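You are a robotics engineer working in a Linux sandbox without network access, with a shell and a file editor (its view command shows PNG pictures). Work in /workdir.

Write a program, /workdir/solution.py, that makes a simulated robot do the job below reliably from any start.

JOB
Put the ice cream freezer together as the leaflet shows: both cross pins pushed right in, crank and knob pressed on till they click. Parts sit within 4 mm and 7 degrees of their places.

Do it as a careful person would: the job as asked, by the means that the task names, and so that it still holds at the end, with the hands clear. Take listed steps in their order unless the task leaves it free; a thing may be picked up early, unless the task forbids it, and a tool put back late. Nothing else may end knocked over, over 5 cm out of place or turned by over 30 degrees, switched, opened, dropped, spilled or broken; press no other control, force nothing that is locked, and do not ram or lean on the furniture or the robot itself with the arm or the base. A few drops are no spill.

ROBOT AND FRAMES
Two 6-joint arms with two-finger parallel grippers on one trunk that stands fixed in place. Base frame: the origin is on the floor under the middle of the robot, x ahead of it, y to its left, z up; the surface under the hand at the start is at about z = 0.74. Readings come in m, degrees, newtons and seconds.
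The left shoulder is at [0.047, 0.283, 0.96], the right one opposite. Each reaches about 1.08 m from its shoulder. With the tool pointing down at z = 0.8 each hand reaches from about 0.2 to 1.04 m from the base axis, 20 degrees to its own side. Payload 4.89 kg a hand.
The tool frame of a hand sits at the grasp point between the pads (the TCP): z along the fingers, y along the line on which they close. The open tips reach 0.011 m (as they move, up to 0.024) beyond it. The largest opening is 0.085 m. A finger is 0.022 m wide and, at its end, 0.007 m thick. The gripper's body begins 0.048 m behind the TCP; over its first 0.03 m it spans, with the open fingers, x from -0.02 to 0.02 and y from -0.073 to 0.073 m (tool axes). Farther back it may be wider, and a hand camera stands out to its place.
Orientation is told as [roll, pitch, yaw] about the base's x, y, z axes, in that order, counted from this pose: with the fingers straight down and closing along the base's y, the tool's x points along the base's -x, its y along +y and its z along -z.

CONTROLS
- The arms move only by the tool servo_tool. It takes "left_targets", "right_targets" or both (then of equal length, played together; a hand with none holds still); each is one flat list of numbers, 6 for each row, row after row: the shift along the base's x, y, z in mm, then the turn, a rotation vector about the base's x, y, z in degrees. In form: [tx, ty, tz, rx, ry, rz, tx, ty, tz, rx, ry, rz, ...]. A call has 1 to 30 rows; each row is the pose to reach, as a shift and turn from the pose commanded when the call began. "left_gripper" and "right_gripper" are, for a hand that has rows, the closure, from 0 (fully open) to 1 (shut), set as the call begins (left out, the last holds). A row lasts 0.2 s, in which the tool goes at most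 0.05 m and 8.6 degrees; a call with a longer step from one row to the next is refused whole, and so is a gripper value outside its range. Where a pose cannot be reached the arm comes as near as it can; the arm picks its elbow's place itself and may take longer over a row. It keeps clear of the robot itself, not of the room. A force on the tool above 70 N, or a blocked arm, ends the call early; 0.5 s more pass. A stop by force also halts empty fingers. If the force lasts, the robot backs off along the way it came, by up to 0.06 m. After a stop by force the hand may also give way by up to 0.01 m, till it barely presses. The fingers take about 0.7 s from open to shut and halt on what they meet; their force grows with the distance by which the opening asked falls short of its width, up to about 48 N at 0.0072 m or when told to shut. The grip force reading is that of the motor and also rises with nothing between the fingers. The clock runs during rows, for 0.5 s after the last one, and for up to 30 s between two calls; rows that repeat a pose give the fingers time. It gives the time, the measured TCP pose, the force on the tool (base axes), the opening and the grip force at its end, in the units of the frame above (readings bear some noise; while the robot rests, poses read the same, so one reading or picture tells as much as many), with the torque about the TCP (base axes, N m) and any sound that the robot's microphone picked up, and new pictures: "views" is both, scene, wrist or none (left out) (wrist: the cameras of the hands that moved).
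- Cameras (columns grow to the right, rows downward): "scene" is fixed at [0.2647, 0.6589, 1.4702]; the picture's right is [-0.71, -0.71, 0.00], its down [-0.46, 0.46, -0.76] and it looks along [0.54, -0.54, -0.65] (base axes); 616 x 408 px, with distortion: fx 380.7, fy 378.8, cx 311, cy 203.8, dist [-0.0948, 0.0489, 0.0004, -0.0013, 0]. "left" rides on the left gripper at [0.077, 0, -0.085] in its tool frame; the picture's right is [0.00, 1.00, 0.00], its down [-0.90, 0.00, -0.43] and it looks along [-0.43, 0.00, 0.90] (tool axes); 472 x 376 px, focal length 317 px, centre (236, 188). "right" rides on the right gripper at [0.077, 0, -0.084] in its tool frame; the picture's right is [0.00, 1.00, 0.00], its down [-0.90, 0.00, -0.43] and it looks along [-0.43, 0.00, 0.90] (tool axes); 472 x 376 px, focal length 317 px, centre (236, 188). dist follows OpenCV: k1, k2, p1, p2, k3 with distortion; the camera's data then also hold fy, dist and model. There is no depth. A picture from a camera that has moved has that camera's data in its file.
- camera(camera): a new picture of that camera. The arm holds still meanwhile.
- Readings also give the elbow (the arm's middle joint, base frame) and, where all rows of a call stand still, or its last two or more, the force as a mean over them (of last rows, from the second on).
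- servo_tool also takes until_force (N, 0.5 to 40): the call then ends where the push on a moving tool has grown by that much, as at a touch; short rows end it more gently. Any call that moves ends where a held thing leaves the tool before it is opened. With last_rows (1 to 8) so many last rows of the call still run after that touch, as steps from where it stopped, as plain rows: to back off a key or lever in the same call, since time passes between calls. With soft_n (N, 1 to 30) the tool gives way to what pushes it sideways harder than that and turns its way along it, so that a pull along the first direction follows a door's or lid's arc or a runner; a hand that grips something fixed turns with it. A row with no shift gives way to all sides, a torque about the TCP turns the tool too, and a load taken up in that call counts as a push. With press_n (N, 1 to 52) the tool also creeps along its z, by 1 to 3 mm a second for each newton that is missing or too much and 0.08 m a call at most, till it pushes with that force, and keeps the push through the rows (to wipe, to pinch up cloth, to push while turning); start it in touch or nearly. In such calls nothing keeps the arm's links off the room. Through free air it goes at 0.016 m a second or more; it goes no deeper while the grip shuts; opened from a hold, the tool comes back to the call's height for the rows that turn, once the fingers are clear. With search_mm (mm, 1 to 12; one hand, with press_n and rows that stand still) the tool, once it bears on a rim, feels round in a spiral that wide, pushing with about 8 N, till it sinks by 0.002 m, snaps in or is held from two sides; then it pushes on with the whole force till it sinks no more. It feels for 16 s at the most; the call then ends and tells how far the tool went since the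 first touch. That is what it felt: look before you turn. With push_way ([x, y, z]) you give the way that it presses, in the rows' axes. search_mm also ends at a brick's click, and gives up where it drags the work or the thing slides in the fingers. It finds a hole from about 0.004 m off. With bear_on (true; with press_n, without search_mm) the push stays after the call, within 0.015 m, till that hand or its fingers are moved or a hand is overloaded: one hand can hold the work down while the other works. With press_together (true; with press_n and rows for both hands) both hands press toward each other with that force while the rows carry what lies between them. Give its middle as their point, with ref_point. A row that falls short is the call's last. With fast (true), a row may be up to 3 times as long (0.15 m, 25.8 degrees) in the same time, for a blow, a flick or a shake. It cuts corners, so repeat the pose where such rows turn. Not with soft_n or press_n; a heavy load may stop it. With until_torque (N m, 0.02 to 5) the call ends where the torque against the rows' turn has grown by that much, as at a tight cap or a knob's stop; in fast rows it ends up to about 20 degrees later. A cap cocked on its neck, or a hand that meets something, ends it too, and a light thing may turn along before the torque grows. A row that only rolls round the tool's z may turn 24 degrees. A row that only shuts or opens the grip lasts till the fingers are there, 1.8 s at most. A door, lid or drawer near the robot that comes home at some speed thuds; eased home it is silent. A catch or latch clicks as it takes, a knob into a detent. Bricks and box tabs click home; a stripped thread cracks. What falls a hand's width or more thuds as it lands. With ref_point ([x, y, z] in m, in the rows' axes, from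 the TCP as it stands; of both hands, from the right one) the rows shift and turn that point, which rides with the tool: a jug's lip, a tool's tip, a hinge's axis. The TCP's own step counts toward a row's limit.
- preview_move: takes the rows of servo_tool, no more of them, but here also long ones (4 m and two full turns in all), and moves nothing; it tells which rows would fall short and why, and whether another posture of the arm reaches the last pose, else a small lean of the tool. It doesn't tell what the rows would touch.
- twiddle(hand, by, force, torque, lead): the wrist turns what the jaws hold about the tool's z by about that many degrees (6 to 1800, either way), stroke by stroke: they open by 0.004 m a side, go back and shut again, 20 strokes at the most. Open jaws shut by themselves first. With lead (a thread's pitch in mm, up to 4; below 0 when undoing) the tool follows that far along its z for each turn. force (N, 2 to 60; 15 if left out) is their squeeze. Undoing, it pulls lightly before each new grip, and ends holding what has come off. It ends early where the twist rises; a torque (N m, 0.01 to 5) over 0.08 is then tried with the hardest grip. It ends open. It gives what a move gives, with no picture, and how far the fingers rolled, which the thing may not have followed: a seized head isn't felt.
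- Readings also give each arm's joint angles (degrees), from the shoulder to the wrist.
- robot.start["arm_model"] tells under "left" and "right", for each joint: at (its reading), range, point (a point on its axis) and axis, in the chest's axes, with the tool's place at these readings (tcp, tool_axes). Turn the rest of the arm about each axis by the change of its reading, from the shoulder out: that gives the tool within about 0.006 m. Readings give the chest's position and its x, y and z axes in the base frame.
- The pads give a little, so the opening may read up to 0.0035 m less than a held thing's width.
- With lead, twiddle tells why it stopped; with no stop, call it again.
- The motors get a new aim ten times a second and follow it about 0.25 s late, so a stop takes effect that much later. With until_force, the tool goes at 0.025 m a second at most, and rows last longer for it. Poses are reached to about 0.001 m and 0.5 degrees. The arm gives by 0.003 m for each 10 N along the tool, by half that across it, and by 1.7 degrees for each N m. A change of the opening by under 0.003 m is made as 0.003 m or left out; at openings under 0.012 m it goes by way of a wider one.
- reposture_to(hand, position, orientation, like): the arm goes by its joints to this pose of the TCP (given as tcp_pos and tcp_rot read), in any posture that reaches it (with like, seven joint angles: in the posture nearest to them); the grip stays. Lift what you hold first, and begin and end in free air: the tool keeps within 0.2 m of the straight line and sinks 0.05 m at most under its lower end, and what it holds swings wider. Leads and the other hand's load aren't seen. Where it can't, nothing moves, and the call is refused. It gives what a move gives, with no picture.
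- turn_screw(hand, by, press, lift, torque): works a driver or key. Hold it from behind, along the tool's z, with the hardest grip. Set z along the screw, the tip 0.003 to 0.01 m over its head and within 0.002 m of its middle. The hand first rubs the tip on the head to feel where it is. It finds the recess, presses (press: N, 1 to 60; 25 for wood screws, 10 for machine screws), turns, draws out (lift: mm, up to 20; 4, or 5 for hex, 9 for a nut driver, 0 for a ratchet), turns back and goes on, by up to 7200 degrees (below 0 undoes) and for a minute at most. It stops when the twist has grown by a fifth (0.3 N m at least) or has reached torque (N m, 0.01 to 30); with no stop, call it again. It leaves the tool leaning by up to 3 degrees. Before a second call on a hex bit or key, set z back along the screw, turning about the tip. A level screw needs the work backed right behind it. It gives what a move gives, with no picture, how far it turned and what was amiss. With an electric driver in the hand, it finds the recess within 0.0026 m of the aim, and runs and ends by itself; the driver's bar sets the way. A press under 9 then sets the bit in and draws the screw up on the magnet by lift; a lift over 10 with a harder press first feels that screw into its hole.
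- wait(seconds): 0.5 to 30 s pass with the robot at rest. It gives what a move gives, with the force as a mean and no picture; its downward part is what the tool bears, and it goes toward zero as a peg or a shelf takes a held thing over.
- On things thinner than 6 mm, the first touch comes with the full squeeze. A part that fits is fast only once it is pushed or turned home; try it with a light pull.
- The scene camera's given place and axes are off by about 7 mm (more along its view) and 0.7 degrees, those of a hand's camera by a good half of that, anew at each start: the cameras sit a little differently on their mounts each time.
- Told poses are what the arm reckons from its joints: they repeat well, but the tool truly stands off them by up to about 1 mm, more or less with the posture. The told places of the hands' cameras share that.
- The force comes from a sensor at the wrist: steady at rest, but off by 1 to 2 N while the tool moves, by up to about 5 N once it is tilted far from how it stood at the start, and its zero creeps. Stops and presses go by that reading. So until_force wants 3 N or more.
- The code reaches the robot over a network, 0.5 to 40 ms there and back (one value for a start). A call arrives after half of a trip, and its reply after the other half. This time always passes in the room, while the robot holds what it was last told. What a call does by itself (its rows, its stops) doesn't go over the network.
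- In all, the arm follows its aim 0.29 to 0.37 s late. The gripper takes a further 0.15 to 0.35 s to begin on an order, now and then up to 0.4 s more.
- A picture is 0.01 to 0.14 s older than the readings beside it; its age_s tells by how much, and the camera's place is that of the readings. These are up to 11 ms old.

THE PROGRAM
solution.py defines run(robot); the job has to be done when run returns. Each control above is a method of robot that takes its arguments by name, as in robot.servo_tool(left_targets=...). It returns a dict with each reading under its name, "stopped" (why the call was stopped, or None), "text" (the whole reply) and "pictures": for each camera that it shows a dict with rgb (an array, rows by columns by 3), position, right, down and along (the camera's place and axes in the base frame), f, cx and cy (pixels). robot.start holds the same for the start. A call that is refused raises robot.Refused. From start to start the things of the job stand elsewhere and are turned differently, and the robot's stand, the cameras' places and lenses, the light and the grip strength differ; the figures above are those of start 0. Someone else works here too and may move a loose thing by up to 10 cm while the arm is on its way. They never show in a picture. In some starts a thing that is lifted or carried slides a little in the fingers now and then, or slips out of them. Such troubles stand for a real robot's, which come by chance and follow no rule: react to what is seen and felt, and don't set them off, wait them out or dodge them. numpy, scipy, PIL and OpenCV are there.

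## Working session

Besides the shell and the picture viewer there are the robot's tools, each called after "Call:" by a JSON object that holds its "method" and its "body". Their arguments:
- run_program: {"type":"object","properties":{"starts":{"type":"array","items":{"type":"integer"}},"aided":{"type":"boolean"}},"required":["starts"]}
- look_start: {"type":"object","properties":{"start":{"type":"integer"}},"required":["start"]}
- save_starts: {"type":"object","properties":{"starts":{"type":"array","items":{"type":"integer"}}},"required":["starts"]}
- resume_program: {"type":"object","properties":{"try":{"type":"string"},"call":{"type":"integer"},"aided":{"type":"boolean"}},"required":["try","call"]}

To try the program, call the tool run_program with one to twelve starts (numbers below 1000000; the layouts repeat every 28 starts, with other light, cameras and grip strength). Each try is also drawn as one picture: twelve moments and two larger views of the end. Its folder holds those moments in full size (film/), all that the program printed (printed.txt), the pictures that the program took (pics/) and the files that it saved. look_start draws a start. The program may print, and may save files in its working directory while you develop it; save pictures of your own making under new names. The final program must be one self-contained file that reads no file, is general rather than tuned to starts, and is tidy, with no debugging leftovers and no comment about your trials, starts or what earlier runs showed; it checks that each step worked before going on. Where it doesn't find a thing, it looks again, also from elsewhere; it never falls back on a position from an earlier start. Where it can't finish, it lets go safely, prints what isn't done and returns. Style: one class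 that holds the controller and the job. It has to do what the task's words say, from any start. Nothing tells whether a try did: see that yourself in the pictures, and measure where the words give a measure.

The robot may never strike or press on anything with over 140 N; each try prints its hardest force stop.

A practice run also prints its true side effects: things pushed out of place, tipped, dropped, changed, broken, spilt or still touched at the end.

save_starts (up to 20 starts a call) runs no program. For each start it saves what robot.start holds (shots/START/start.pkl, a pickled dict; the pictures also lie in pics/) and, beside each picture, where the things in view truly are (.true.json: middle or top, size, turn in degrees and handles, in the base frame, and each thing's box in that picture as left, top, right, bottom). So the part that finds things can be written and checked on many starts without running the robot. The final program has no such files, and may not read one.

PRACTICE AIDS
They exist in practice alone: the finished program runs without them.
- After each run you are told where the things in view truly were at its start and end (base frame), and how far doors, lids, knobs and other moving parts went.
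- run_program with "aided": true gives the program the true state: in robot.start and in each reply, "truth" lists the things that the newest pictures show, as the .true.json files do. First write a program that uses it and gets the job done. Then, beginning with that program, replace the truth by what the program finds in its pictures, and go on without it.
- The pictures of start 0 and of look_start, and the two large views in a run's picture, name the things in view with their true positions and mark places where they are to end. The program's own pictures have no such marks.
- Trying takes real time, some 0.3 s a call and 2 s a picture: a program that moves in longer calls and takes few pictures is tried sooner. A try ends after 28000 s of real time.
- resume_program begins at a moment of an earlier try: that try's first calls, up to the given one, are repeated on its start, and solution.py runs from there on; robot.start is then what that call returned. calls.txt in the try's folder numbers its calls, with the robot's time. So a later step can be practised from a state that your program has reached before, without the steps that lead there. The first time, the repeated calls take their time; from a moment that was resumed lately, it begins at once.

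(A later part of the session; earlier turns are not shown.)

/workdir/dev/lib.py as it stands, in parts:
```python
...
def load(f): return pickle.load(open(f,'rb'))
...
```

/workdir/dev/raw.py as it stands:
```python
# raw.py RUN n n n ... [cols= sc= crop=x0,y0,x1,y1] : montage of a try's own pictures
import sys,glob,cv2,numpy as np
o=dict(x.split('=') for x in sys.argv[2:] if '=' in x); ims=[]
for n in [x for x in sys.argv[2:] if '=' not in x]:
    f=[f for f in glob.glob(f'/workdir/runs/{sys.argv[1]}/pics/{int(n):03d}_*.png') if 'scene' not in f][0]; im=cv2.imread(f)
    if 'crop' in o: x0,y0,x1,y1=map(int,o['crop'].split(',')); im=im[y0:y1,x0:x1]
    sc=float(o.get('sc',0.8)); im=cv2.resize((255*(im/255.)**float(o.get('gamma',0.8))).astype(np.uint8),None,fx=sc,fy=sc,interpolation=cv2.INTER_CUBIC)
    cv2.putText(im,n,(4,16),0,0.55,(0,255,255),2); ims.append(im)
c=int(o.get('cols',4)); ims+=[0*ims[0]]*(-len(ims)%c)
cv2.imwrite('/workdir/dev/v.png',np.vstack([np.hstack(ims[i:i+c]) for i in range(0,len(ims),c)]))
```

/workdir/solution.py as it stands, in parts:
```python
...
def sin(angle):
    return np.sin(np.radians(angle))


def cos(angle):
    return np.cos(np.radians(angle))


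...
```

View /workdir/dev/v.png

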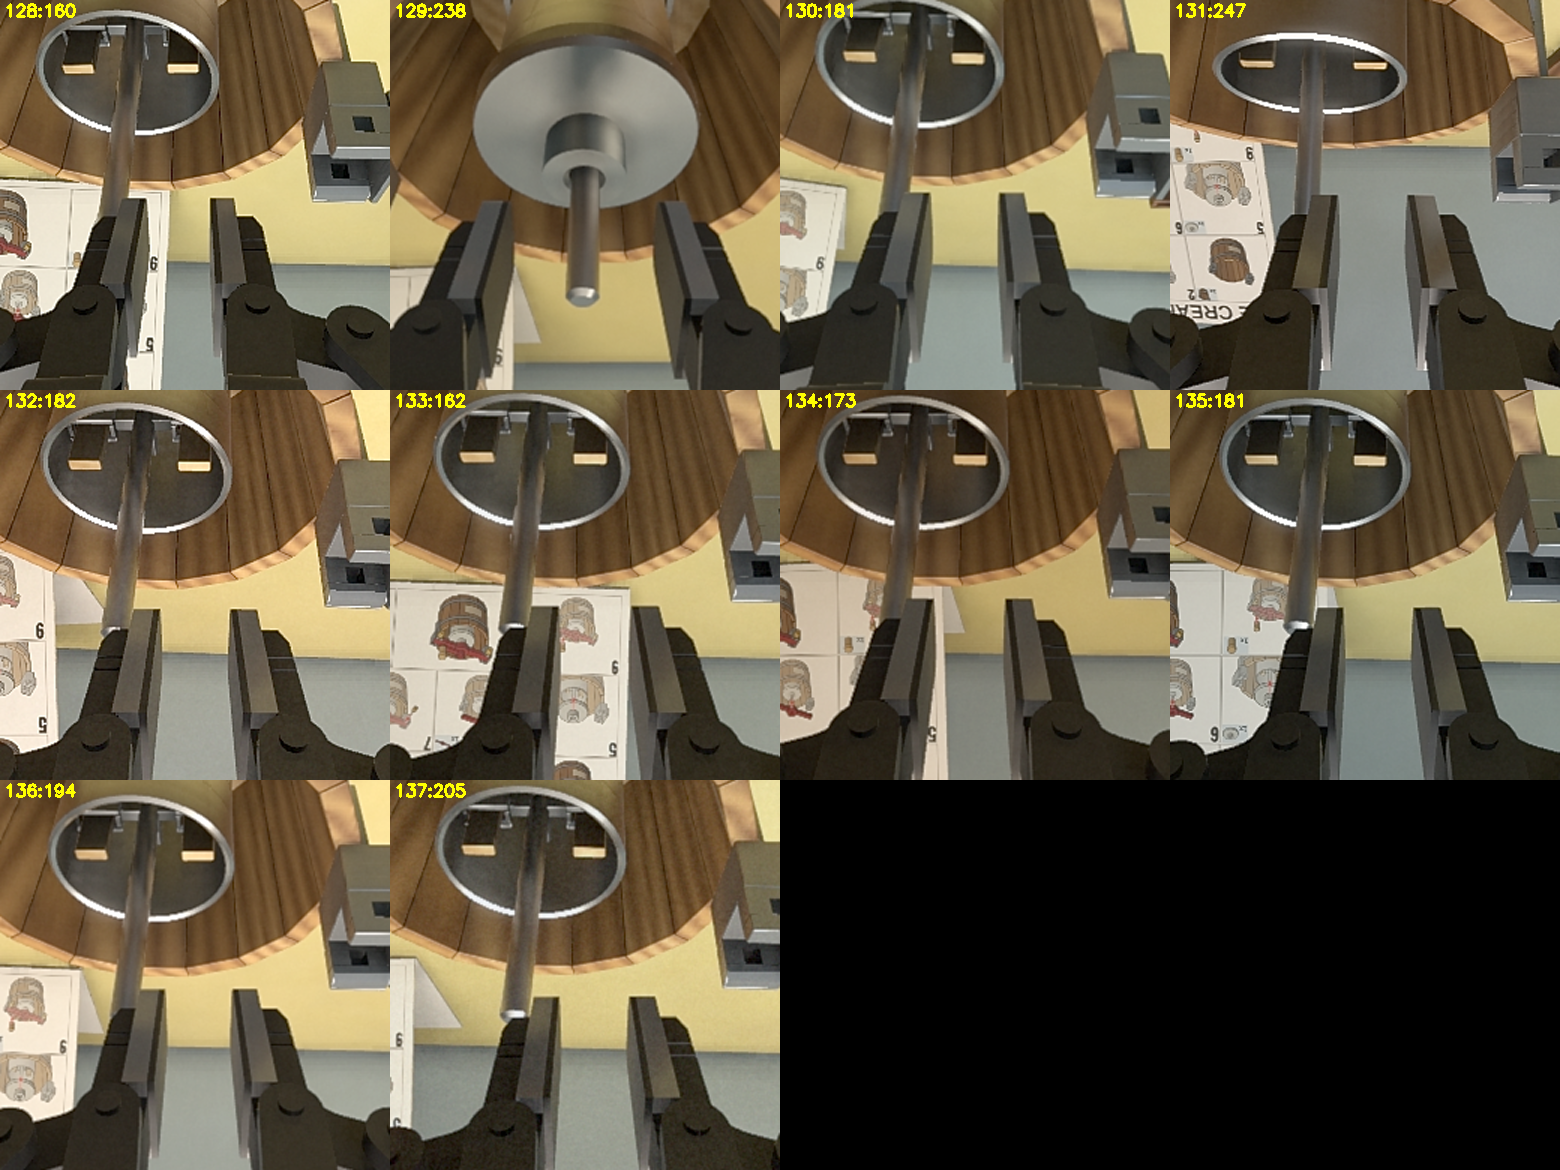

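```bash
cd /workdir && cat > dev/mont.py <<'E'
import glob,cv2,numpy as np
ims=[]
def add(f,label,crop=None):
    im=cv2.imread(f)
    if crop: im=im[crop[1]:crop[3],crop[0]:crop[2]]
    im=cv2.resize((255*(im/255.)**0.75).astype(np.uint8),(390,330),interpolation=cv2.INTER_CUBIC)
    cv2.putText(im,label,(4,16),0,0.55,(0,255,255),2); ims.append(im)
g=lambda s:[f for f in sorted(glob.glob(f'runs/053_start{s}/pics/*.png')) if 'scene' not in f]
for s,n in ((129,194),(131,273)):
    add([f for f in g(s) if f'/{n:03d}_' in f][0],f'{s}:{n}',(86,40,386,294))
for s in range(128,138): add(g(s)[-1],f'{s} end',(96,70,376,307))
cv2.imwrite('dev/v.png',np.vstack([np.hstack(ims[i:i+4]) for i in range(0,12,4)]))
E
python dev/mont.py; cmp solution.py runs/053_start137/solution.py && echo same; grep -n "#" solution.py
```

```text
same
24:# ---------------------------------------------------------------- poses
98:# ---------------------------------------------------------------- models
229:        # It faces the robot, give or take 60 degrees.
322:# ---------------------------------------------------------------- vision
665:# ---------------------------------------------------------------- arm, hand and grasps
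850:# ---------------------------------------------------------------- the job
860:# How far (mm, degrees) a fit may stray: on the table, in a seat, under closing fingers, pushed or sagging in them.
867:# For each part, in mm out of its seat: where it hovers, is aimed, is steered to and is far enough in to let go.
873:# The parts that turn freely in their seats, and by how many degrees they may be out of line.
898:    # ---- moving
1028:    # ---- looking
1207:        # The can's ends are told apart later, from close by.
1249:    # ---- planning
1283:            # It is round and may roll.
1432:    # ---- handling
1524:            # So light and slim a part only slides along its length.
1539:            # The wider the swing, the clearer the picture has to show it.
1621:        # A paddle leans a little outward, so that the finger passes the dasher's shaft.
1668:            # A part that gives way in the fingers does so toward the opening.
1679:            # The arm stops a little beside its aim; each stroke allows for what the last one showed.
1682:            # Farther aside, a paddle could pass outside its socket.
1785:    # ---- steps
```

View /workdir/dev/v.png

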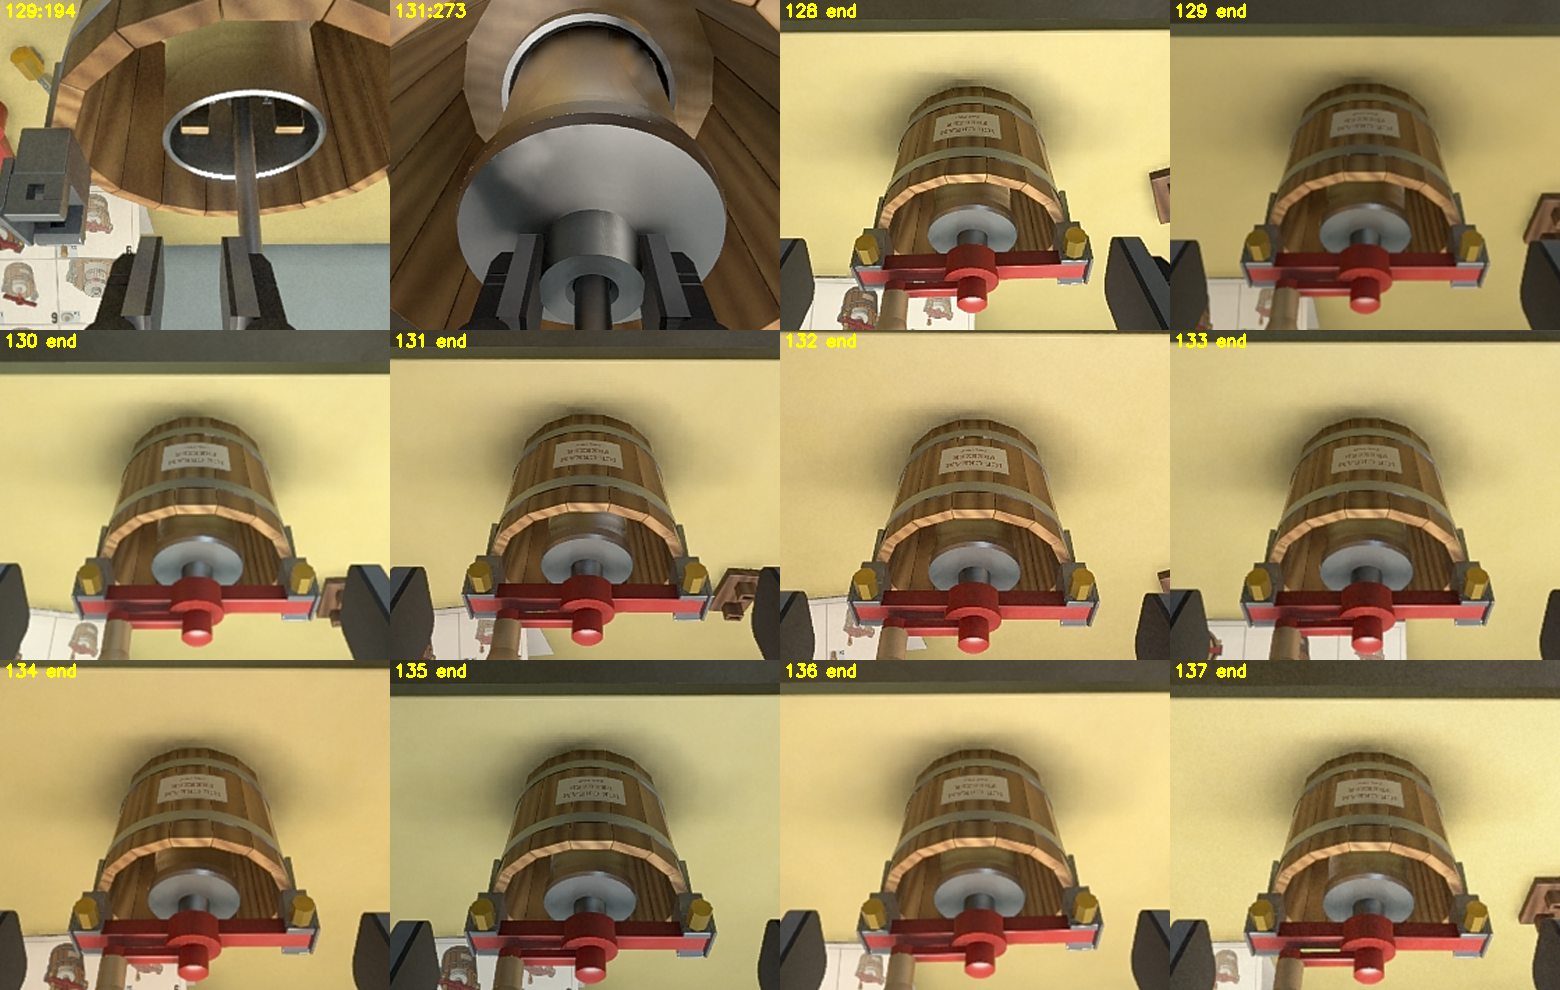

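Call:
{"method": "run_program", "body": {"starts": [138,139,140,141,142,143,144,145,146,147]}}

```text
start 138: the program ran to its end; ended at 684 s after 358 calls; force stops 0; side effects: none; picture: runs/054_start138/film.png
truly, at the start (base frame, m): ice cream freezer tub middle [0.859, -0.023, 0.828], turned -101.0 degrees; cream can middle [0.681, 0.026, 0.798], turned 31.0 degrees; freezer dasher middle [0.952, 0.159, 0.831], turned 90.0 degrees; beech paddle middle [0.888, 0.282, 0.804], turned -81.0 degrees; beech paddle middle [0.943, 0.291, 0.804], turned -81.0 degrees; can lid middle [0.788, 0.337, 0.756], turned 11.0 degrees; crank frame middle [0.926, -0.338, 0.752], turned -84.0 degrees; cross pin middle [0.631, -0.117, 0.748], turned 142.0 degrees; cross pin middle [0.786, -0.272, 0.748], turned -102.0 degrees; freezer crank middle [0.778, -0.367, 0.752], turned -45.0 degrees; crank knob middle [0.684, -0.254, 0.753], turned -61.0 degrees
truly, at the end (base frame, m): ice cream freezer tub middle [0.752, 0.048, 0.828], turned -88.0 degrees; cream can middle [0.752, 0.049, 0.812], turned 48.0 degrees; can lid middle [0.751, 0.049, 0.878], turned -28.0 degrees; crank frame middle [0.751, 0.049, 0.91], turned 92.0 degrees; cross pin middle [0.738, 0.137, 0.906], turned -89.0 degrees; cross pin middle [0.742, -0.039, 0.906], turned -90.0 degrees; freezer crank middle [0.752, 0.017, 0.939], turned -88.0 degrees; crank knob middle [0.753, -0.017, 0.954], turned -179.0 degrees
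The freezer is put together.

start 139: the program ran to its end; ended at 664 s after 366 calls; force stops 0; side effects: none; picture: runs/054_start139/film.png
truly, at the start (base frame, m): ice cream freezer tub middle [0.835, -0.032, 0.828], turned -91.0 degrees; cream can middle [0.672, 0.026, 0.798], turned -152.0 degrees; freezer dasher middle [0.812, 0.216, 0.831], turned 136.0 degrees; beech paddle middle [0.866, 0.361, 0.804], turned -88.0 degrees; beech paddle middle [0.922, 0.363, 0.804], turned -88.0 degrees; can lid middle [0.688, 0.279, 0.756], turned 55.0 degrees; crank frame middle [0.823, -0.392, 0.752], turned -82.0 degrees; cross pin middle [0.682, -0.191, 0.748], turned 78.0 degrees; cross pin middle [0.725, -0.282, 0.748], turned -133.0 degrees; freezer crank middle [0.889, -0.206, 0.752], turned -173.0 degrees; crank knob middle [0.651, -0.344, 0.753], turned 118.0 degrees
truly, at the end (base frame, m): ice cream freezer tub middle [0.721, 0.011, 0.828], turned -91.0 degrees; cream can middle [0.721, 0.012, 0.812], turned -159.0 degrees; can lid middle [0.721, 0.011, 0.878], turned 28.0 degrees; crank frame middle [0.721, 0.011, 0.91], turned 89.0 degrees; cross pin middle [0.711, 0.099, 0.906], turned -91.0 degrees; cross pin middle [0.707, -0.076, 0.906], turned -91.0 degrees; freezer crank middle [0.721, -0.02, 0.939], turned -91.0 degrees; crank knob middle [0.72, -0.054, 0.954], turned -167.0 degrees
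The freezer is put together.

start 140: the program ran to its end; ended at 1039 s after 601 calls; force stops 0; side effects: none; picture: runs/054_start140/film.png
truly, at the start (base frame, m): ice cream freezer tub middle [1.026, 0.148, 0.828], turned 56.0 degrees; cream can middle [0.715, 0.322, 0.798], turned -132.0 degrees; freezer dasher middle [0.758, 0.118, 0.831], turned -166.0 degrees; beech paddle middle [0.909, 0.378, 0.804], turned -80.0 degrees; beech paddle middle [0.965, 0.388, 0.804], turned -80.0 degrees; can lid middle [0.67, 0.475, 0.756], turned 10.0 degrees; crank frame middle [0.923, -0.14, 0.752], turned -99.0 degrees; cross pin middle [0.688, -0.102, 0.748], turned -168.0 degrees; cross pin middle [0.811, -0.056, 0.748], turned 111.0 degrees; freezer crank middle [0.845, -0.241, 0.752], turned 97.0 degrees; crank knob middle [0.779, -0.315, 0.753], turned 3.0 degrees
truly, at the end (base frame, m): ice cream freezer tub middle [0.741, 0.079, 0.828], turned -87.0 degrees; cream can middle [0.742, 0.079, 0.812], turned 175.0 degrees; can lid middle [0.742, 0.079, 0.878], turned -27.0 degrees; crank frame middle [0.742, 0.079, 0.91], turned -87.0 degrees; cross pin middle [0.734, -0.009, 0.906], turned -87.0 degrees; cross pin middle [0.725, 0.166, 0.906], turned -89.0 degrees; freezer crank middle [0.744, 0.047, 0.939], turned -87.0 degrees; crank knob middle [0.745, 0.013, 0.954], turned -42.0 degrees
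Trying again: the pin 1 does not go in
Trying again: the pin 2 does not go in
Trying again: the pin 2 does not go in
The freezer is put together.

start 141: the program ran to its end; ended at 669 s after 365 calls; force stops 0; side effects: none; picture: runs/054_start141/film.png
truly, at the start (base frame, m): ice cream freezer tub middle [0.774, 0.009, 0.828], turned 12.0 degrees; cream can middle [0.862, 0.207, 0.798], turned 177.0 degrees; freezer dasher middle [0.964, 0.137, 0.831], turned 101.0 degrees; beech paddle middle [0.813, 0.362, 0.804], turned -59.0 degrees; beech paddle middle [0.861, 0.39, 0.804], turned -59.0 degrees; can lid middle [0.681, 0.336, 0.756], turned -36.0 degrees; crank frame middle [0.884, -0.317, 0.752], turned -102.0 degrees; cross pin middle [0.663, -0.154, 0.748], turned 80.0 degrees; cross pin middle [0.697, -0.223, 0.748], turned 127.0 degrees; freezer crank middle [0.775, -0.163, 0.752], turned -109.0 degrees; crank knob middle [0.742, -0.388, 0.753], turned -130.0 degrees
truly, at the end (base frame, m): ice cream freezer tub middle [0.711, 0.049, 0.828], turned -88.0 degrees; cream can middle [0.711, 0.05, 0.812], turned 151.0 degrees; can lid middle [0.711, 0.05, 0.878], turned -73.0 degrees; crank frame middle [0.712, 0.049, 0.91], turned -88.0 degrees; cross pin middle [0.703, -0.039, 0.906], turned -89.0 degrees; cross pin middle [0.695, 0.137, 0.906], turned -88.0 degrees; freezer crank middle [0.713, 0.018, 0.939], turned -87.0 degrees; crank knob middle [0.715, -0.016, 0.954], turned -157.0 degrees
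The freezer is put together.

start 142: the program ran to its end; ended at 292 s after 130 calls; force stops 0; side effects: none; picture: runs/054_start142/film.png
truly, at the start (base frame, m): ice cream freezer tub middle [0.781, -0.045, 0.828], turned 5.0 degrees; cream can middle [0.694, 0.138, 0.798], turned -18.0 degrees; freezer dasher middle [0.994, 0.055, 0.831], turned -3.0 degrees; beech paddle middle [0.83, 0.33, 0.804], turned -84.0 degrees; beech paddle middle [0.886, 0.336, 0.804], turned -84.0 degrees; can lid middle [0.719, 0.355, 0.756], turned 112.0 degrees; crank frame middle [0.851, -0.392, 0.752], turned 7.0 degrees; cross pin middle [0.745, -0.177, 0.748], turned -64.0 degrees; cross pin middle [0.644, -0.2, 0.748], turned 61.0 degrees; freezer crank middle [0.866, -0.274, 0.756], turned -109.0 degrees; crank knob middle [0.667, -0.333, 0.753], turned 172.0 degrees
truly, at the end (base frame, m): ice cream freezer tub middle [0.732, 0.04, 0.828], turned -90.0 degrees; cream can middle [0.673, 0.764, 0.759], turned -13.0 degrees; freezer dasher middle [0.994, 0.055, 0.831], turned -3.0 degrees; beech paddle middle [0.83, 0.33, 0.804], turned -84.0 degrees; beech paddle middle [0.886, 0.336, 0.804], turned -84.0 degrees; can lid middle [0.719, 0.355, 0.756], turned 112.0 degrees; crank frame middle [0.851, -0.392, 0.752], turned 7.0 degrees; cross pin middle [0.745, -0.177, 0.748], turned -64.0 degrees; cross pin middle [0.644, -0.2, 0.748], turned 61.0 degrees; freezer crank middle [0.866, -0.274, 0.756], turned -109.0 degrees; crank knob middle [0.667, -0.333, 0.753], turned 172.0 degrees
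Trying again: the can slipped out
Stopped (the can is nowhere in sight). Not done: can, dasher, paddle 1, paddle 2, lid, frame, pin 1, pin 2, crank, knob.

start 143: the program ran to its end; ended at 692 s after 372 calls; force stops 0; side effects: none; picture: runs/054_start143/film.png
truly, at the start (base frame, m): ice cream freezer tub middle [0.931, 0.033, 0.828], turned -4.0 degrees; cream can middle [0.701, 0.295, 0.798], turned 78.0 degrees; freezer dasher middle [0.727, 0.098, 0.831], turned 29.0 degrees; beech paddle middle [0.857, 0.324, 0.804], turned -79.0 degrees; beech paddle middle [0.912, 0.334, 0.804], turned -79.0 degrees; can lid middle [0.941, 0.197, 0.756], turned -74.0 degrees; crank frame middle [0.937, -0.379, 0.752], turned 69.0 degrees; cross pin middle [0.679, -0.091, 0.748], turned -163.0 degrees; cross pin middle [0.785, -0.255, 0.748], turned -93.0 degrees; freezer crank middle [0.925, -0.201, 0.752], turned 140.0 degrees; crank knob middle [0.718, -0.346, 0.753], turned -76.0 degrees
truly, at the end (base frame, m): ice cream freezer tub middle [0.752, 0.059, 0.828], turned -90.0 degrees; cream can middle [0.752, 0.06, 0.812], turned 31.0 degrees; can lid middle [0.753, 0.06, 0.878], turned -94.0 degrees; crank frame middle [0.752, 0.06, 0.91], turned 91.0 degrees; cross pin middle [0.74, 0.147, 0.906], turned -90.0 degrees; cross pin middle [0.741, -0.029, 0.906], turned -90.0 degrees; freezer crank middle [0.753, 0.029, 0.939], turned -89.0 degrees; crank knob middle [0.753, -0.006, 0.954], turned -169.0 degrees
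The freezer is put together.

start 144: the program ran to its end; ended at 700 s after 362 calls; force stops 0; side effects: none; picture: runs/054_start144/film.png
truly, at the start (base frame, m): ice cream freezer tub middle [0.762, 0.039, 0.828], turned 91.0 degrees; cream can middle [0.72, 0.247, 0.798], turned 1.0 degrees; freezer dasher middle [0.932, 0.229, 0.831], turned 160.0 degrees; beech paddle middle [0.918, 0.355, 0.804], turned -82.0 degrees; beech paddle middle [0.974, 0.363, 0.804], turned -82.0 degrees; can lid middle [0.764, 0.446, 0.756], turned 64.0 degrees; crank frame middle [0.861, -0.328, 0.752], turned 83.0 degrees; cross pin middle [0.738, -0.109, 0.748], turned -88.0 degrees; cross pin middle [0.747, -0.166, 0.748], turned 169.0 degrees; freezer crank middle [0.833, -0.164, 0.752], turned 138.0 degrees; crank knob middle [0.686, -0.275, 0.753], turned -84.0 degrees; paddle holder middle [0.946, 0.359, 0.758], turned -82.0 degrees
truly, at the end (base frame, m): ice cream freezer tub middle [0.75, 0.07, 0.828], turned -89.0 degrees; cream can middle [0.75, 0.071, 0.812], turned -21.0 degrees; can lid middle [0.75, 0.07, 0.878], turned 16.0 degrees; crank frame middle [0.75, 0.07, 0.91], turned 91.0 degrees; cross pin middle [0.737, 0.158, 0.906], turned -89.0 degrees; cross pin middle [0.739, -0.018, 0.906], turned -89.0 degrees; freezer crank middle [0.751, 0.038, 0.939], turned -88.0 degrees; crank knob middle [0.752, 0.004, 0.954], turned -157.0 degrees
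The freezer is put together.

start 145: the program ran to its end; ended at 702 s after 398 calls; force stops 0; side effects: none; picture: runs/054_start145/film.png
truly, at the start (base frame, m): ice cream freezer tub middle [0.76, -0.005, 0.828], turned -128.0 degrees; cream can middle [0.727, 0.202, 0.798], turned 116.0 degrees; freezer dasher middle [0.959, 0.203, 0.831], turned 70.0 degrees; beech paddle middle [0.898, 0.334, 0.804], turned -102.0 degrees; beech paddle middle [0.953, 0.322, 0.804], turned -102.0 degrees; can lid middle [0.734, 0.429, 0.756], turned -33.0 degrees; crank frame middle [0.912, -0.316, 0.752], turned 102.0 degrees; cross pin middle [0.658, -0.186, 0.748], turned 122.0 degrees; cross pin middle [0.754, -0.261, 0.748], turned -109.0 degrees; freezer crank middle [0.833, -0.204, 0.756], turned -93.0 degrees; crank knob middle [0.761, -0.356, 0.753], turned 153.0 degrees
truly, at the end (base frame, m): ice cream freezer tub middle [0.755, 0.011, 0.828], turned -94.0 degrees; cream can middle [0.755, 0.011, 0.812], turned 108.0 degrees; can lid middle [0.755, 0.011, 0.878], turned -79.0 degrees; crank frame middle [0.755, 0.011, 0.91], turned -94.0 degrees; cross pin middle [0.749, 0.099, 0.906], turned -93.0 degrees; cross pin middle [0.737, -0.076, 0.906], turned -95.0 degrees; freezer crank middle [0.753, -0.021, 0.939], turned -94.0 degrees; crank knob middle [0.75, -0.055, 0.954], turned -159.0 degrees
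Trying again: the pin 1 does not go in
The freezer is put together.

start 146: the program ran to its end; ended at 618 s after 334 calls; force stops 0; side effects: none; picture: runs/054_start146/film.png
truly, at the start (base frame, m): ice cream freezer tub middle [0.84, 0.048, 0.828], turned 16.0 degrees; cream can middle [0.767, 0.233, 0.798], turned 11.0 degrees; freezer dasher middle [0.999, 0.305, 0.831], turned -149.0 degrees; beech paddle middle [0.842, 0.343, 0.804], turned -99.0 degrees; beech paddle middle [0.898, 0.334, 0.804], turned -99.0 degrees; can lid middle [0.712, 0.35, 0.756], turned -74.0 degrees; crank frame middle [0.818, -0.396, 0.752], turned -84.0 degrees; cross pin middle [0.689, -0.133, 0.748], turned -138.0 degrees; cross pin middle [0.752, -0.286, 0.748], turned 4.0 degrees; freezer crank middle [0.804, -0.176, 0.752], turned 122.0 degrees; crank knob middle [0.698, -0.365, 0.753], turned -103.0 degrees
truly, at the end (base frame, m): ice cream freezer tub middle [0.732, 0.05, 0.828], turned -90.0 degrees; cream can middle [0.733, 0.05, 0.812], turned -45.0 degrees; can lid middle [0.733, 0.05, 0.878], turned -121.0 degrees; crank frame middle [0.733, 0.05, 0.91], turned 90.0 degrees; cross pin middle [0.72, -0.038, 0.906], turned -90.0 degrees; cross pin middle [0.72, 0.138, 0.906], turned -91.0 degrees; freezer crank middle [0.733, 0.018, 0.939], turned -89.0 degrees; crank knob middle [0.734, -0.016, 0.954], turned -167.0 degrees
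The freezer is put together.

start 147: the program ran to its end; ended at 833 s after 467 calls; force stops 0; side effects: none; picture: runs/054_start147/film.png
truly, at the start (base frame, m): ice cream freezer tub middle [0.842, -0.111, 0.828], turned 77.0 degrees; cream can middle [0.632, -0.029, 0.798], turned 153.0 degrees; freezer dasher middle [0.874, 0.086, 0.831], turned -98.0 degrees; beech paddle middle [0.88, 0.241, 0.804], turned -95.0 degrees; beech paddle middle [0.936, 0.235, 0.804], turned -95.0 degrees; can lid middle [0.693, 0.193, 0.756], turned -133.0 degrees; crank frame middle [0.689, -0.563, 0.752], turned -71.0 degrees; cross pin middle [0.693, -0.177, 0.748], turned 168.0 degrees; cross pin middle [0.714, -0.293, 0.748], turned 31.0 degrees; freezer crank middle [0.723, -0.4, 0.752], turned 2.0 degrees; crank knob middle [0.634, -0.416, 0.753], turned 40.0 degrees; leaflet middle [0.979, -0.466, 0.873], turned -95.0 degrees
truly, at the end (base frame, m): ice cream freezer tub middle [0.723, -0.06, 0.828], turned -88.0 degrees; cream can middle [0.723, -0.06, 0.812], turned 142.0 degrees; can lid middle [0.722, -0.061, 0.878], turned -164.0 degrees; crank frame middle [0.722, -0.061, 0.91], turned 92.0 degrees; cross pin middle [0.714, -0.148, 0.906], turned -90.0 degrees; cross pin middle [0.707, 0.028, 0.906], turned -88.0 degrees; freezer crank middle [0.724, -0.092, 0.939], turned -87.0 degrees; crank knob middle [0.726, -0.126, 0.954], turned -36.0 degrees
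Trying again: the pin 2 does not go in
The freezer is put together.
```

```bash
cd /workdir && cmp solution.py final_053.py && echo unchanged; cat > dev/chk.py <<'E'
import numpy as np
R={138:((.752,.048,-88),(.752,.049),(.751,.049),(.751,.049,92),[(.738,.137,-89),(.742,-.039,-90)],(.752,.017,-88),(.753,-.017)),
139:((.721,.011,-91),(.721,.012),(.721,.011),(.721,.011,89),[(.711,.099,-91),(.707,-.076,-91)],(.721,-.02,-91),(.72,-.054)),
140:((.741,.079,-87),(.742,.079),(.742,.079),(.742,.079,-87),[(.734,-.009,-87),(.725,.166,-89)],(.744,.047,-87),(.745,.013)),
141:((.711,.049,-88),(.711,.05),(.711,.05),(.712,.049,-88),[(.703,-.039,-89),(.695,.137,-88)],(.713,.018,-87),(.715,-.016)),
143:((.752,.059,-90),(.752,.06),(.753,.06),(.752,.06,91),[(.74,.147,-90),(.741,-.029,-90)],(.753,.029,-89),(.753,-.006)),
144:((.75,.07,-89),(.75,.071),(.75,.07),(.75,.07,91),[(.737,.158,-89),(.739,-.018,-89)],(.751,.038,-88),(.752,.004)),
145:((.755,.011,-94),(.755,.011),(.755,.011),(.755,.011,-94),[(.749,.099,-93),(.737,-.076,-95)],(.753,-.021,-94),(.75,-.055)),
146:((.732,.05,-90),(.733,.05),(.733,.05),(.733,.05,90),[(.72,-.038,-90),(.72,.138,-91)],(.733,.018,-89),(.734,-.016)),
147:((.723,-.06,-88),(.723,-.06),(.722,-.061),(.722,-.061,92),[(.714,-.148,-90),(.707,.028,-88)],(.724,-.092,-87),(.726,-.126))}
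for s,(t,can,lid,fr,pins,cr,kn) in R.items():
    a=np.radians(t[2]+90); M=np.array([[np.cos(a),np.sin(a)],[-np.sin(a),np.cos(a)]])
    L=lambda p:1000*M@(np.array(p[:2])-t[:2])
    e=[np.linalg.norm(L(can)),np.linalg.norm(L(lid)),np.linalg.norm(L(fr))]+[np.linalg.norm(np.array([L(p)[0]+11.5,abs(L(p)[1])-88])) for p in pins]+[np.linalg.norm(L(cr)-[0,-31.7]),np.linalg.norm(L(kn)-[0,-66])]
    ang=[(x[2]-t[2]+90)%180-90 for x in [fr,*pins,cr]]
    print(s,np.round(e,1),ang)
E
python dev/chk.py
```

```text
unchanged
138 [1.  1.4 1.4 1.6 2.1 1.3 1.6] [0, -1, -2, 0]
139 [1.  0.  0.  0.2 1.2 0.9 1. ] [0, 0, 0, 0]
140 [1.  1.  1.  0.5 0.3 1.4 0.6] [0, 0, -2, 0]
141 [1.  1.  1.  0.5 1.5 1.1 1.9] [0, -1, 0, 1]
143 [1.  1.4 1.  0.5 0.5 2.  1.4] [1, 0, 0, 1]
144 [1.  0.  0.  0.2 1.1 0.5 0.8] [0, 0, 0, 1]
145 [0.  0.  0.  0.9 0.4 0.4 0.4] [0, 1, -1, 0]
146 [1.  1.  1.  0.5 0.5 1.  2. ] [0, 0, -1, 1]
147 [0.  1.4 1.4 0.7 1.5 0.3 0.7] [0, -2, 0, 1]
```

View /workdir/runs/054_start142/film.png

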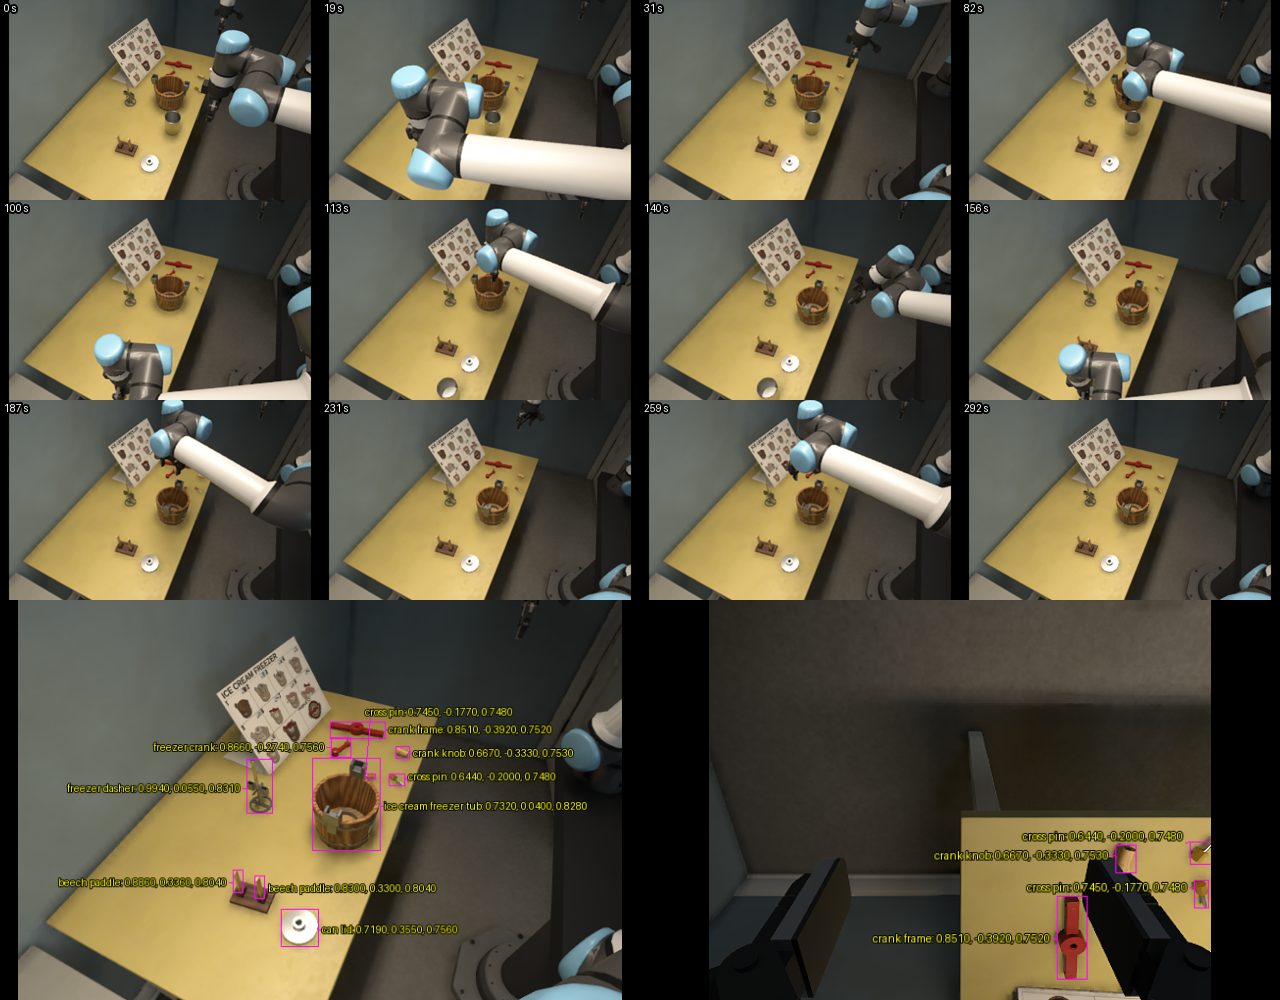

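```bash
cd /workdir && ls runs/054_start142/pics/*.png | xargs -n1 basename | tr '\n' ' '; echo; sed -n 66,131p runs/054_start142/calls.txt | tr '\n' ';'; echo; python - <<'E'
import glob,json,numpy as np
for f in sorted(glob.glob('/workdir/runs/054_start142/pics/*.json')):
    j=json.load(open(f)); p=np.array(j['position']); 
    d=np.array([.673,.764,.759])-p; z=d@j['along']
    u=j['cx']+j['f']*(d@j['right'])/z; v=j['cy']+j['f']*(d@j['down'])/z
    if z>0 and -30<u<500 and -30<v<400: print(f.split('/')[-1],p,round(u),round(v))
E
sed -n 1,230p src/e_job.py | sed -n '/---- looking/,$p'
```

```text
000_left.png 000_right.png 000_scene.png 003_left.png 007_left.png 009_left.png 012_left.png 015_left.png 019_right.png 022_right.png 025_right.png 027_right.png 030_right.png 036_left.png 041_left.png 045_left.png 047_left.png 051_left.png 056_left.png 058_left.png 063_left.png 067_left.png 069_left.png 072_left.png 076_left.png 080_left.png 082_left.png 087_left.png 091_left.png 093_left.png 099_left.png 101_left.png 104_left.png 107_left.png 109_left.png 112_left.png 114_left.png 118_right.png 121_right.png 123_right.png 125_right.png 128_right.png 131_right.png 133_right.png 135_right.png 139_right.png 141_right.png 144_left.png 147_left.png 149_left.png 152_left.png 155_left.png 
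66 145.5 s camera;67 147.0 s servo_tool;68 147.9 s servo_tool;69 152.5 s servo_tool;70 152.6 s camera;71 156.1 s servo_tool;72 158.2 s servo_tool;73 158.2 s camera;74 159.9 s servo_tool;75 159.9 s camera;76 162.8 s servo_tool;77 164.3 s servo_tool;78 165.6 s servo_tool;79 169.5 s servo_tool;80 169.5 s camera;81 172.6 s servo_tool;82 172.6 s camera;83 177.5 s servo_tool;84 177.5 s camera;85 179.2 s servo_tool;86 181.5 s servo_tool;87 181.5 s camera;88 183.6 s servo_tool;89 183.6 s camera;90 186.9 s servo_tool;91 186.9 s camera;92 192.1 s servo_tool;93 192.1 s camera;94 195.6 s servo_tool;95 197.9 s servo_tool;96 197.9 s camera;97 199.6 s servo_tool;98 201.9 s servo_tool;99 201.9 s camera;100 204.0 s servo_tool;101 204.0 s camera;102 207.3 s servo_tool;103 207.3 s camera;104 212.5 s servo_tool;105 212.5 s camera;106 230.6 s servo_tool;107 230.6 s camera;108 233.9 s servo_tool;109 233.9 s camera;110 236.9 s servo_tool;111 236.9 s camera;112 240.4 s servo_tool;113 244.3 s servo_tool;114 244.3 s camera;115 250.0 s servo_tool;116 250.1 s camera;117 252.4 s servo_tool;118 255.3 s servo_tool;119 255.3 s camera;120 258.6 s servo_tool;121 258.6 s camera;122 261.5 s servo_tool;123 261.6 s camera;124 265.1 s servo_tool;125 268.9 s servo_tool;126 268.9 s camera;127 274.7 s servo_tool;128 274.7 s camera;129 289.7 s servo_tool;130 292.0 s servo_tool;
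003_left.json [0.5087 0.4505 1.1494] 477 116
082_left.json [0.6623 0.4811 1.0887] 455 174
101_left.json [0.6832 0.253  1.0923] 324 375
104_left.json [0.5092 0.4498 1.1493] 477 117
144_left.json [0.6209 0.3048 1.1696] 475 179
152_left.json [0.8252 0.2275 1.1241] 215 380
155_left.json [0.5855 0.6539 1.1776] 361 -2
    # ---- looking

    def look(self):
        picture = self.listen(self.robot.camera(camera=self.hand))['pictures'][self.hand]
        view = make_view(picture, self.hand, camera_pose(picture) @ inverse(self.lens[self.hand]), self.opening)
        mount(view, self.mounting[self.hand])
        return view

    def survey(self, stations):
        views = []
        for hand in sorted(SIDE, key=lambda name: name != self.hand):
            self.use(hand)
            for x, y, z, yaw, tilt in stations:
                self.travel(tool_pose((x, y * SIDE[hand], z), yaw * SIDE[hand], tilt), MAX_OPENING)
                views.append(self.look())
        return views

    def viewpoints(self, point, distance, count):
        """Poses of the working hand from which its camera sees the point, from different sides."""
        cloud, options = self.cloud(self.others()), []
        for yaw, tilt, away in product(range(-150, 151, 25), (-15, 0, 15, 30), (distance, 0.8 * distance)):
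            tool = tool_pose((0, 0, 0), yaw, tilt)
            eye = np.array([0.077, 0, -0.085])
            tool = shifted(tool, point - apply(tool, eye + away * np.array([-sin(29), 0, cos(29)])))
            cost = strain(self.hand, tool) + 2 * (away < distance)
            if np.isfinite(cost):
                options.append((cost, yaw, tool, apply(tool, eye)))
        chosen, yaws = [], []
        for blocked, (_, yaw, tool, eye) in product((False, True), sorted(options, key=lambda o: o[0])):
            if len(chosen) == count or any(abs(yaw - other) < 60 for other in yaws):
                continue
            screens = [thing for thing in self.others() if thing.kind in ('tub', 'can', 'leaflet')]
            if blocked or not any(hidden(thing.shape, *apply(inverse(thing.pose), [eye, point])[:, None])[0]
                                  for thing in screens):
                if min(hand_clearance(tool, MAX_OPENING, cloud), arm_clearance(self.hand, tool, cloud)) > 0.02:
                    chosen.append(tool)
                    yaws.append(yaw)
        return chosen

    def look_at(self, point, distance, count):
        if not self.viewpoints(point, distance, 1):
            self.use('left' if self.hand == 'right' else 'right')
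        views = []
        for tool in self.viewpoints(point, distance, count):
            self.travel(tool, MAX_OPENING)
            views.append(self.look())
        return views

    def map_table(self, views):
        """Finds the table top: points on it, each with its distance from the edge."""
        cells = grid((0.3, 1.4), (-1, 1), 0.005)
        votes = 0
```

```bash
cd /workdir && python dev/raw.py 054_start142 3 72 76 80 82 101 104 144 152 155 cols=4 sc=0.8; sed -n '/def map_table/,$p' src/e_job.py; grep -n "^SURVEY\|^WIDE\|^[A-Z_]* = " -A0 src/e_job.py
```

```text
    def map_table(self, views):
        """Finds the table top: points on it, each with its distance from the edge."""
        cells = grid((0.3, 1.4), (-1, 1), 0.005)
        votes = 0
        for view in views:
            spots = pixel(view, project(view, np.c_[cells, np.full(len(cells), TABLE)]))
            votes = votes + view.free[spots] * (view.colours[-1][spots] - 0.45)
        mask = (votes > 0).reshape(-1, len(np.unique(cells[:, 1]))).astype(np.uint8)
        mask = cv2.morphologyEx(mask, cv2.MORPH_OPEN, np.ones((7, 7), np.uint8))
        outlines = cv2.findContours(mask, cv2.RETR_EXTERNAL, cv2.CHAIN_APPROX_SIMPLE)[0]
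        if not outlines:
            raise LookupError('the table is not in sight')
        hull = cv2.convexHull(np.vstack([o for o in outlines if len(outlines) == 1 or cv2.contourArea(o) > 400]))
        mask = cv2.fillConvexPoly(np.zeros_like(mask), hull, 1)
        inset = cv2.distanceTransform(mask, cv2.DIST_L2, 5).ravel() * 0.005
        self.table = SimpleNamespace(spots=cells[inset > 0], inset=inset[inset > 0])

    def add(self, name, T, carrier=None):
        """Notes a thing; carrier names what it stands in, if that is not the table."""
        kind = name.split()[0]
        self.things[name] = SimpleNamespace(name=name, kind=kind, shape=shape_of(kind), pose=T, carrier=carrier,
                                            fitted=False, lost=False)

    def recalibrate(self, views, reaches):
        parts = [thing for thing in self.things.values() if thing.kind not in ('leaflet', 'paddle')]
        for hand in SIDE:
            own = [view for view in views if view.hand == hand]
            self.mounting[hand] = calibrate(own, parts, self.mounting[hand], reaches)
            for view in own:
                mount(view, self.mounting[hand])
        for thing in parts:
            self.relocate(thing, fit(thing.shape, thing.pose, views, self.others(thing)))

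    def open_spots(self, kind):
        """Where on the table such a thing can be: the leaflet well in from the edge, the parts not behind it."""
        spots = self.table.spots
        if kind == 'leaflet':
            return spots[self.table.inset > 0.05]
        if 'leaflet' in self.things:
            x, y, _ = apply(inverse(self.things['leaflet'].pose), np.c_[spots, np.full(len(spots), TABLE)]).T
            spots = spots[(abs(x) > 0.22) | (y < 0)]
        return spots

    def discover(self, names, views, least):
        for name in names:
            if name in self.things:
                continue
            kind = name.split()[0]
            rests = shape_of(kind).rests[:3 if kind in CLICKS else 1]
            score, T = search(shape_of(kind), rests, self.open_spots(kind), views, self.others())
            if score > least:
                self.add(name, T)
            if score > least and name == 'holder':
                self.add('paddle 1', T @ mm(0, -28, 14), name)
                self.add('paddle 2', T @ mm(0, 28, 14), name)

    def take_stock(self):
        """Calibrates the cameras and finds the table and all that is on it."""
        rounds = ((('tub', 'leaflet'), 0.4), (('frame', 'can'), 0.5), (('lid', 'holder', 'dasher'), 0.5),
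                  (('crank', 'pin 1', 'pin 2', 'knob'), FOUND))
        names = [name for group, _ in rounds for name in group]
        self.use('left')
        views = self.survey(SURVEY)
        for hand in SIDE:
            self.mounting[hand] = rough_mounting([view for view in views if view.hand == hand])
        self.recalibrate(views, (6, 4))
        self.map_table(views)
        for group, least in rounds:
            self.discover(group, views, least)
            self.recalibrate(views, (6, 4, 2.5))
        if any(name not in self.things for name in names):
            second = self.survey(SECOND_SURVEY)
            self.discover(names, second, FOUND)
            views += second
            self.discover(names, views, 0.4)
            self.recalibrate(views, (4, 2.5))
        missing = [name for name in names if name not in self.things]
        if missing:
            raise LookupError('not found: ' + ', '.join(missing))
        self.find_label(views)

    def find_label(self, views):
        """Turns the tub's model so that its -y side is the labelled one."""
        tub = self.things['tub']
        patch = np.array([[r * cos(a), r * sin(a), z] for a in range(-106, -73, 4)
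                          for z in range(52, 82, 4) for r in [78.5 + z * 0.0843]]) / 1000
        votes = 0.0
        for view, (side, sign) in product(views, ((np.eye(4), 1), (turn(z=180), -1))):
            points = apply(tub.pose @ side, patch)
            facing = unit(view.camera[:3, 3] - points.mean(0)) @ -(tub.pose @ side)[:3, 1]
            seen = unobstructed(view, points, self.others(tub)) & (facing > 0.3)
            votes += sign * facing * (seen * (0.6 - view.colours[OAK][pixel(view, project(view, points))])).mean()
        if votes < 0:
            tub.pose = tub.pose @ turn(z=180)
        self.note('label', votes)

    def riders(self, thing):
        """What stands in or on a thing, and on that in turn."""
        return [rider for other in self.things.values() if other.carrier == thing.name
                for rider in [other] + self.riders(other)]

    def relocate(self, thing, T):
        """Notes a thing's new pose; what it carries goes along."""
        for rider in self.riders(thing):
            rider.pose = T @ inverse(thing.pose) @ rider.pose
        thing.pose, thing.lost = T, False

    def track(self, thing, views, reaches=(9, 5, 2.5)):
        """Refines a thing's pose. Returns whether the pictures show it about there."""
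        shape, others = thing.shape, self.others(thing)
        if thing.fitted:
            T, spread = fit(shape, thing.pose, views, others, SEATED, reaches=reaches[1:]), SEATED
        else:
            prior = levelled(shape, thing.pose, TABLE + 0.014 * bool(thing.carrier))
            T, spread = fit(shape, thing.pose, views, others, LOOSE, reaches=reaches, prior=prior), LOOSE
        if thing.kind in TURNS_FREELY and (thing.fitted or thing.kind == 'dasher' and T[2, 2] > 0.9):
            trials = [((T @ turn(z=angle))[:3, :3], apply(T, [shape.anchor])) for angle in range(-90, 90, 6)]
            T = better_match(shape, T, trials, views, others, spread)
        if thing.kind == 'tub' and (gap(T, thing.pose) > (3, 2)).any():
            places = apply(T, shape.anchor) + grid((-0.009, 0.01), (-0.009, 0.01), 0.003) @ np.eye(2, 3)
            trials = [((T @ turn(z=angle))[:3, :3], places) for angle in range(-34, 35, 2)]
            T = better_match(shape, T, trials, views, others, spread)
        score, amount = agreement(shape, T, views, others)
        self.note('track', thing.name, score, amount, difference(T, thing.pose))
        if amount < 0.1 or score < SEEN:
            return False
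        self.relocate(thing, T)
        return True

    def seek(self, thing, views, radius, least=FOUND):
        """Searches the pictures for a thing near where it last was, lying any way on the table."""
        spots = self.open_spots(thing.kind)
        spots = spots[np.linalg.norm(spots - apply(thing.pose, thing.shape.anchor)[:2], axis=1) < radius]
        # The can's ends are told apart later, from close by.
        riders, rests = self.riders(thing), thing.shape.rests[:2 if thing.kind == 'can' else None]
        score, T = search(thing.shape, rests, spots, views, self.others(thing, *riders))
        self.note('seek', thing.name, score, T)
        if score < (0.6 * least if riders else least):
            return False
        if thing.kind in ('tub', 'holder') and T[:3, 0] @ thing.pose[:3, 0] < 0:
            T = T @ turn(z=180)
        self.relocate(thing, T)
        thing.carrier, thing.fitted = None, False
        return not riders or self.track(thing, views)

    def follow(self, thing, views):
        """Like track, for a thing that may have been pushed some way."""
        return (self.track(thing, views) or self.track(thing, views, (20, 14, 9, 5, 2.5))
                or self.seek(thing, views, 0.14))

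    def review(self, views, *excepted):
        """Follows loose things that the pictures show to have been moved. Returns whether there were any."""
        moved = False
        for thing in self.others(self.load, self.things['leaflet'], *excepted):
            if not thing.carrier:
                score, amount = agreement(thing.shape, thing.pose, views, self.others(thing))
                if score < 0.35 and amount > (0.15 if thing.kind == 'tub' else 0.5):
                    before = thing.pose
                    thing.lost = not self.follow(thing, views)
                    moved |= thing.lost or gap(thing.pose, before)[0] > 8
        return moved

    def locate(self, thing):
        """Finds a thing that is not where it was, first nearby, then anywhere on the table."""
        thing.lost = True
        views = self.look_at(np.r_[apply(thing.pose, thing.shape.middle)[:2], TABLE + 0.02], 0.38, 2)
        self.review(views, thing)
        if self.seek(thing, views, 0.25) or not thing.fitted and self.track(thing, views):
            return
        for stations, least in ((SURVEY, FOUND), (SECOND_SURVEY, 0.48)):
            views = self.survey(stations)
            self.review(views, thing)
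            if self.seek(thing, views, 2, least):
                return
        raise LookupError(f'the {thing.name} is nowhere in sight')
3:ORDER = ('can', 'dasher', 'paddle 1', 'paddle 2', 'lid', 'frame', 'pin 1', 'pin 2', 'crank', 'knob')
4:SURVEY = ((0.60, 0.45, 1.08, 0, 10), (0.58, 0.27, 1.04, -20, 15), (0.60, 0.08, 1.08, 0, 10),
--
6:SECOND_SURVEY = ((0.70, 0.35, 1.10, 30, 10), (0.75, 0.10, 1.08, -40, 5), (0.55, 0.0, 1.12, 20, 15),
--
12:LOOSE = np.array([10, 10, 0.2, 0.2, 0.2, 10])
13:SEATED = np.array([1, 1, 0.2, 0.1, 0.1, 3])
14:GRIPPED = np.array([1.5, 0.2, 0.2, 0.3, 0.3, 3])
15:SLID = np.array([1, 0.3, 4, 1, 1, 2])
16:SAGGED = np.array([0.2, 0.2, 4, 0.3, 1, 0.5])
--
19:FITTINGS = {'can': (150, 60, -2, 4), 'dasher': (145, 122, -2, 4), 'paddle': (135, 87, 48, 62), 'lid': (108, 86, -2, 4),
--
21:GOES_ON = {'dasher': 'can', 'paddle': 'dasher', 'lid': 'dasher', 'frame': 'dasher', 'crank': 'frame', 'knob': 'crank'}
22:CLICKS = ('crank', 'knob')
--
25:TURNS_FREELY = {'dasher': 4.5, 'crank': 2.2}
```

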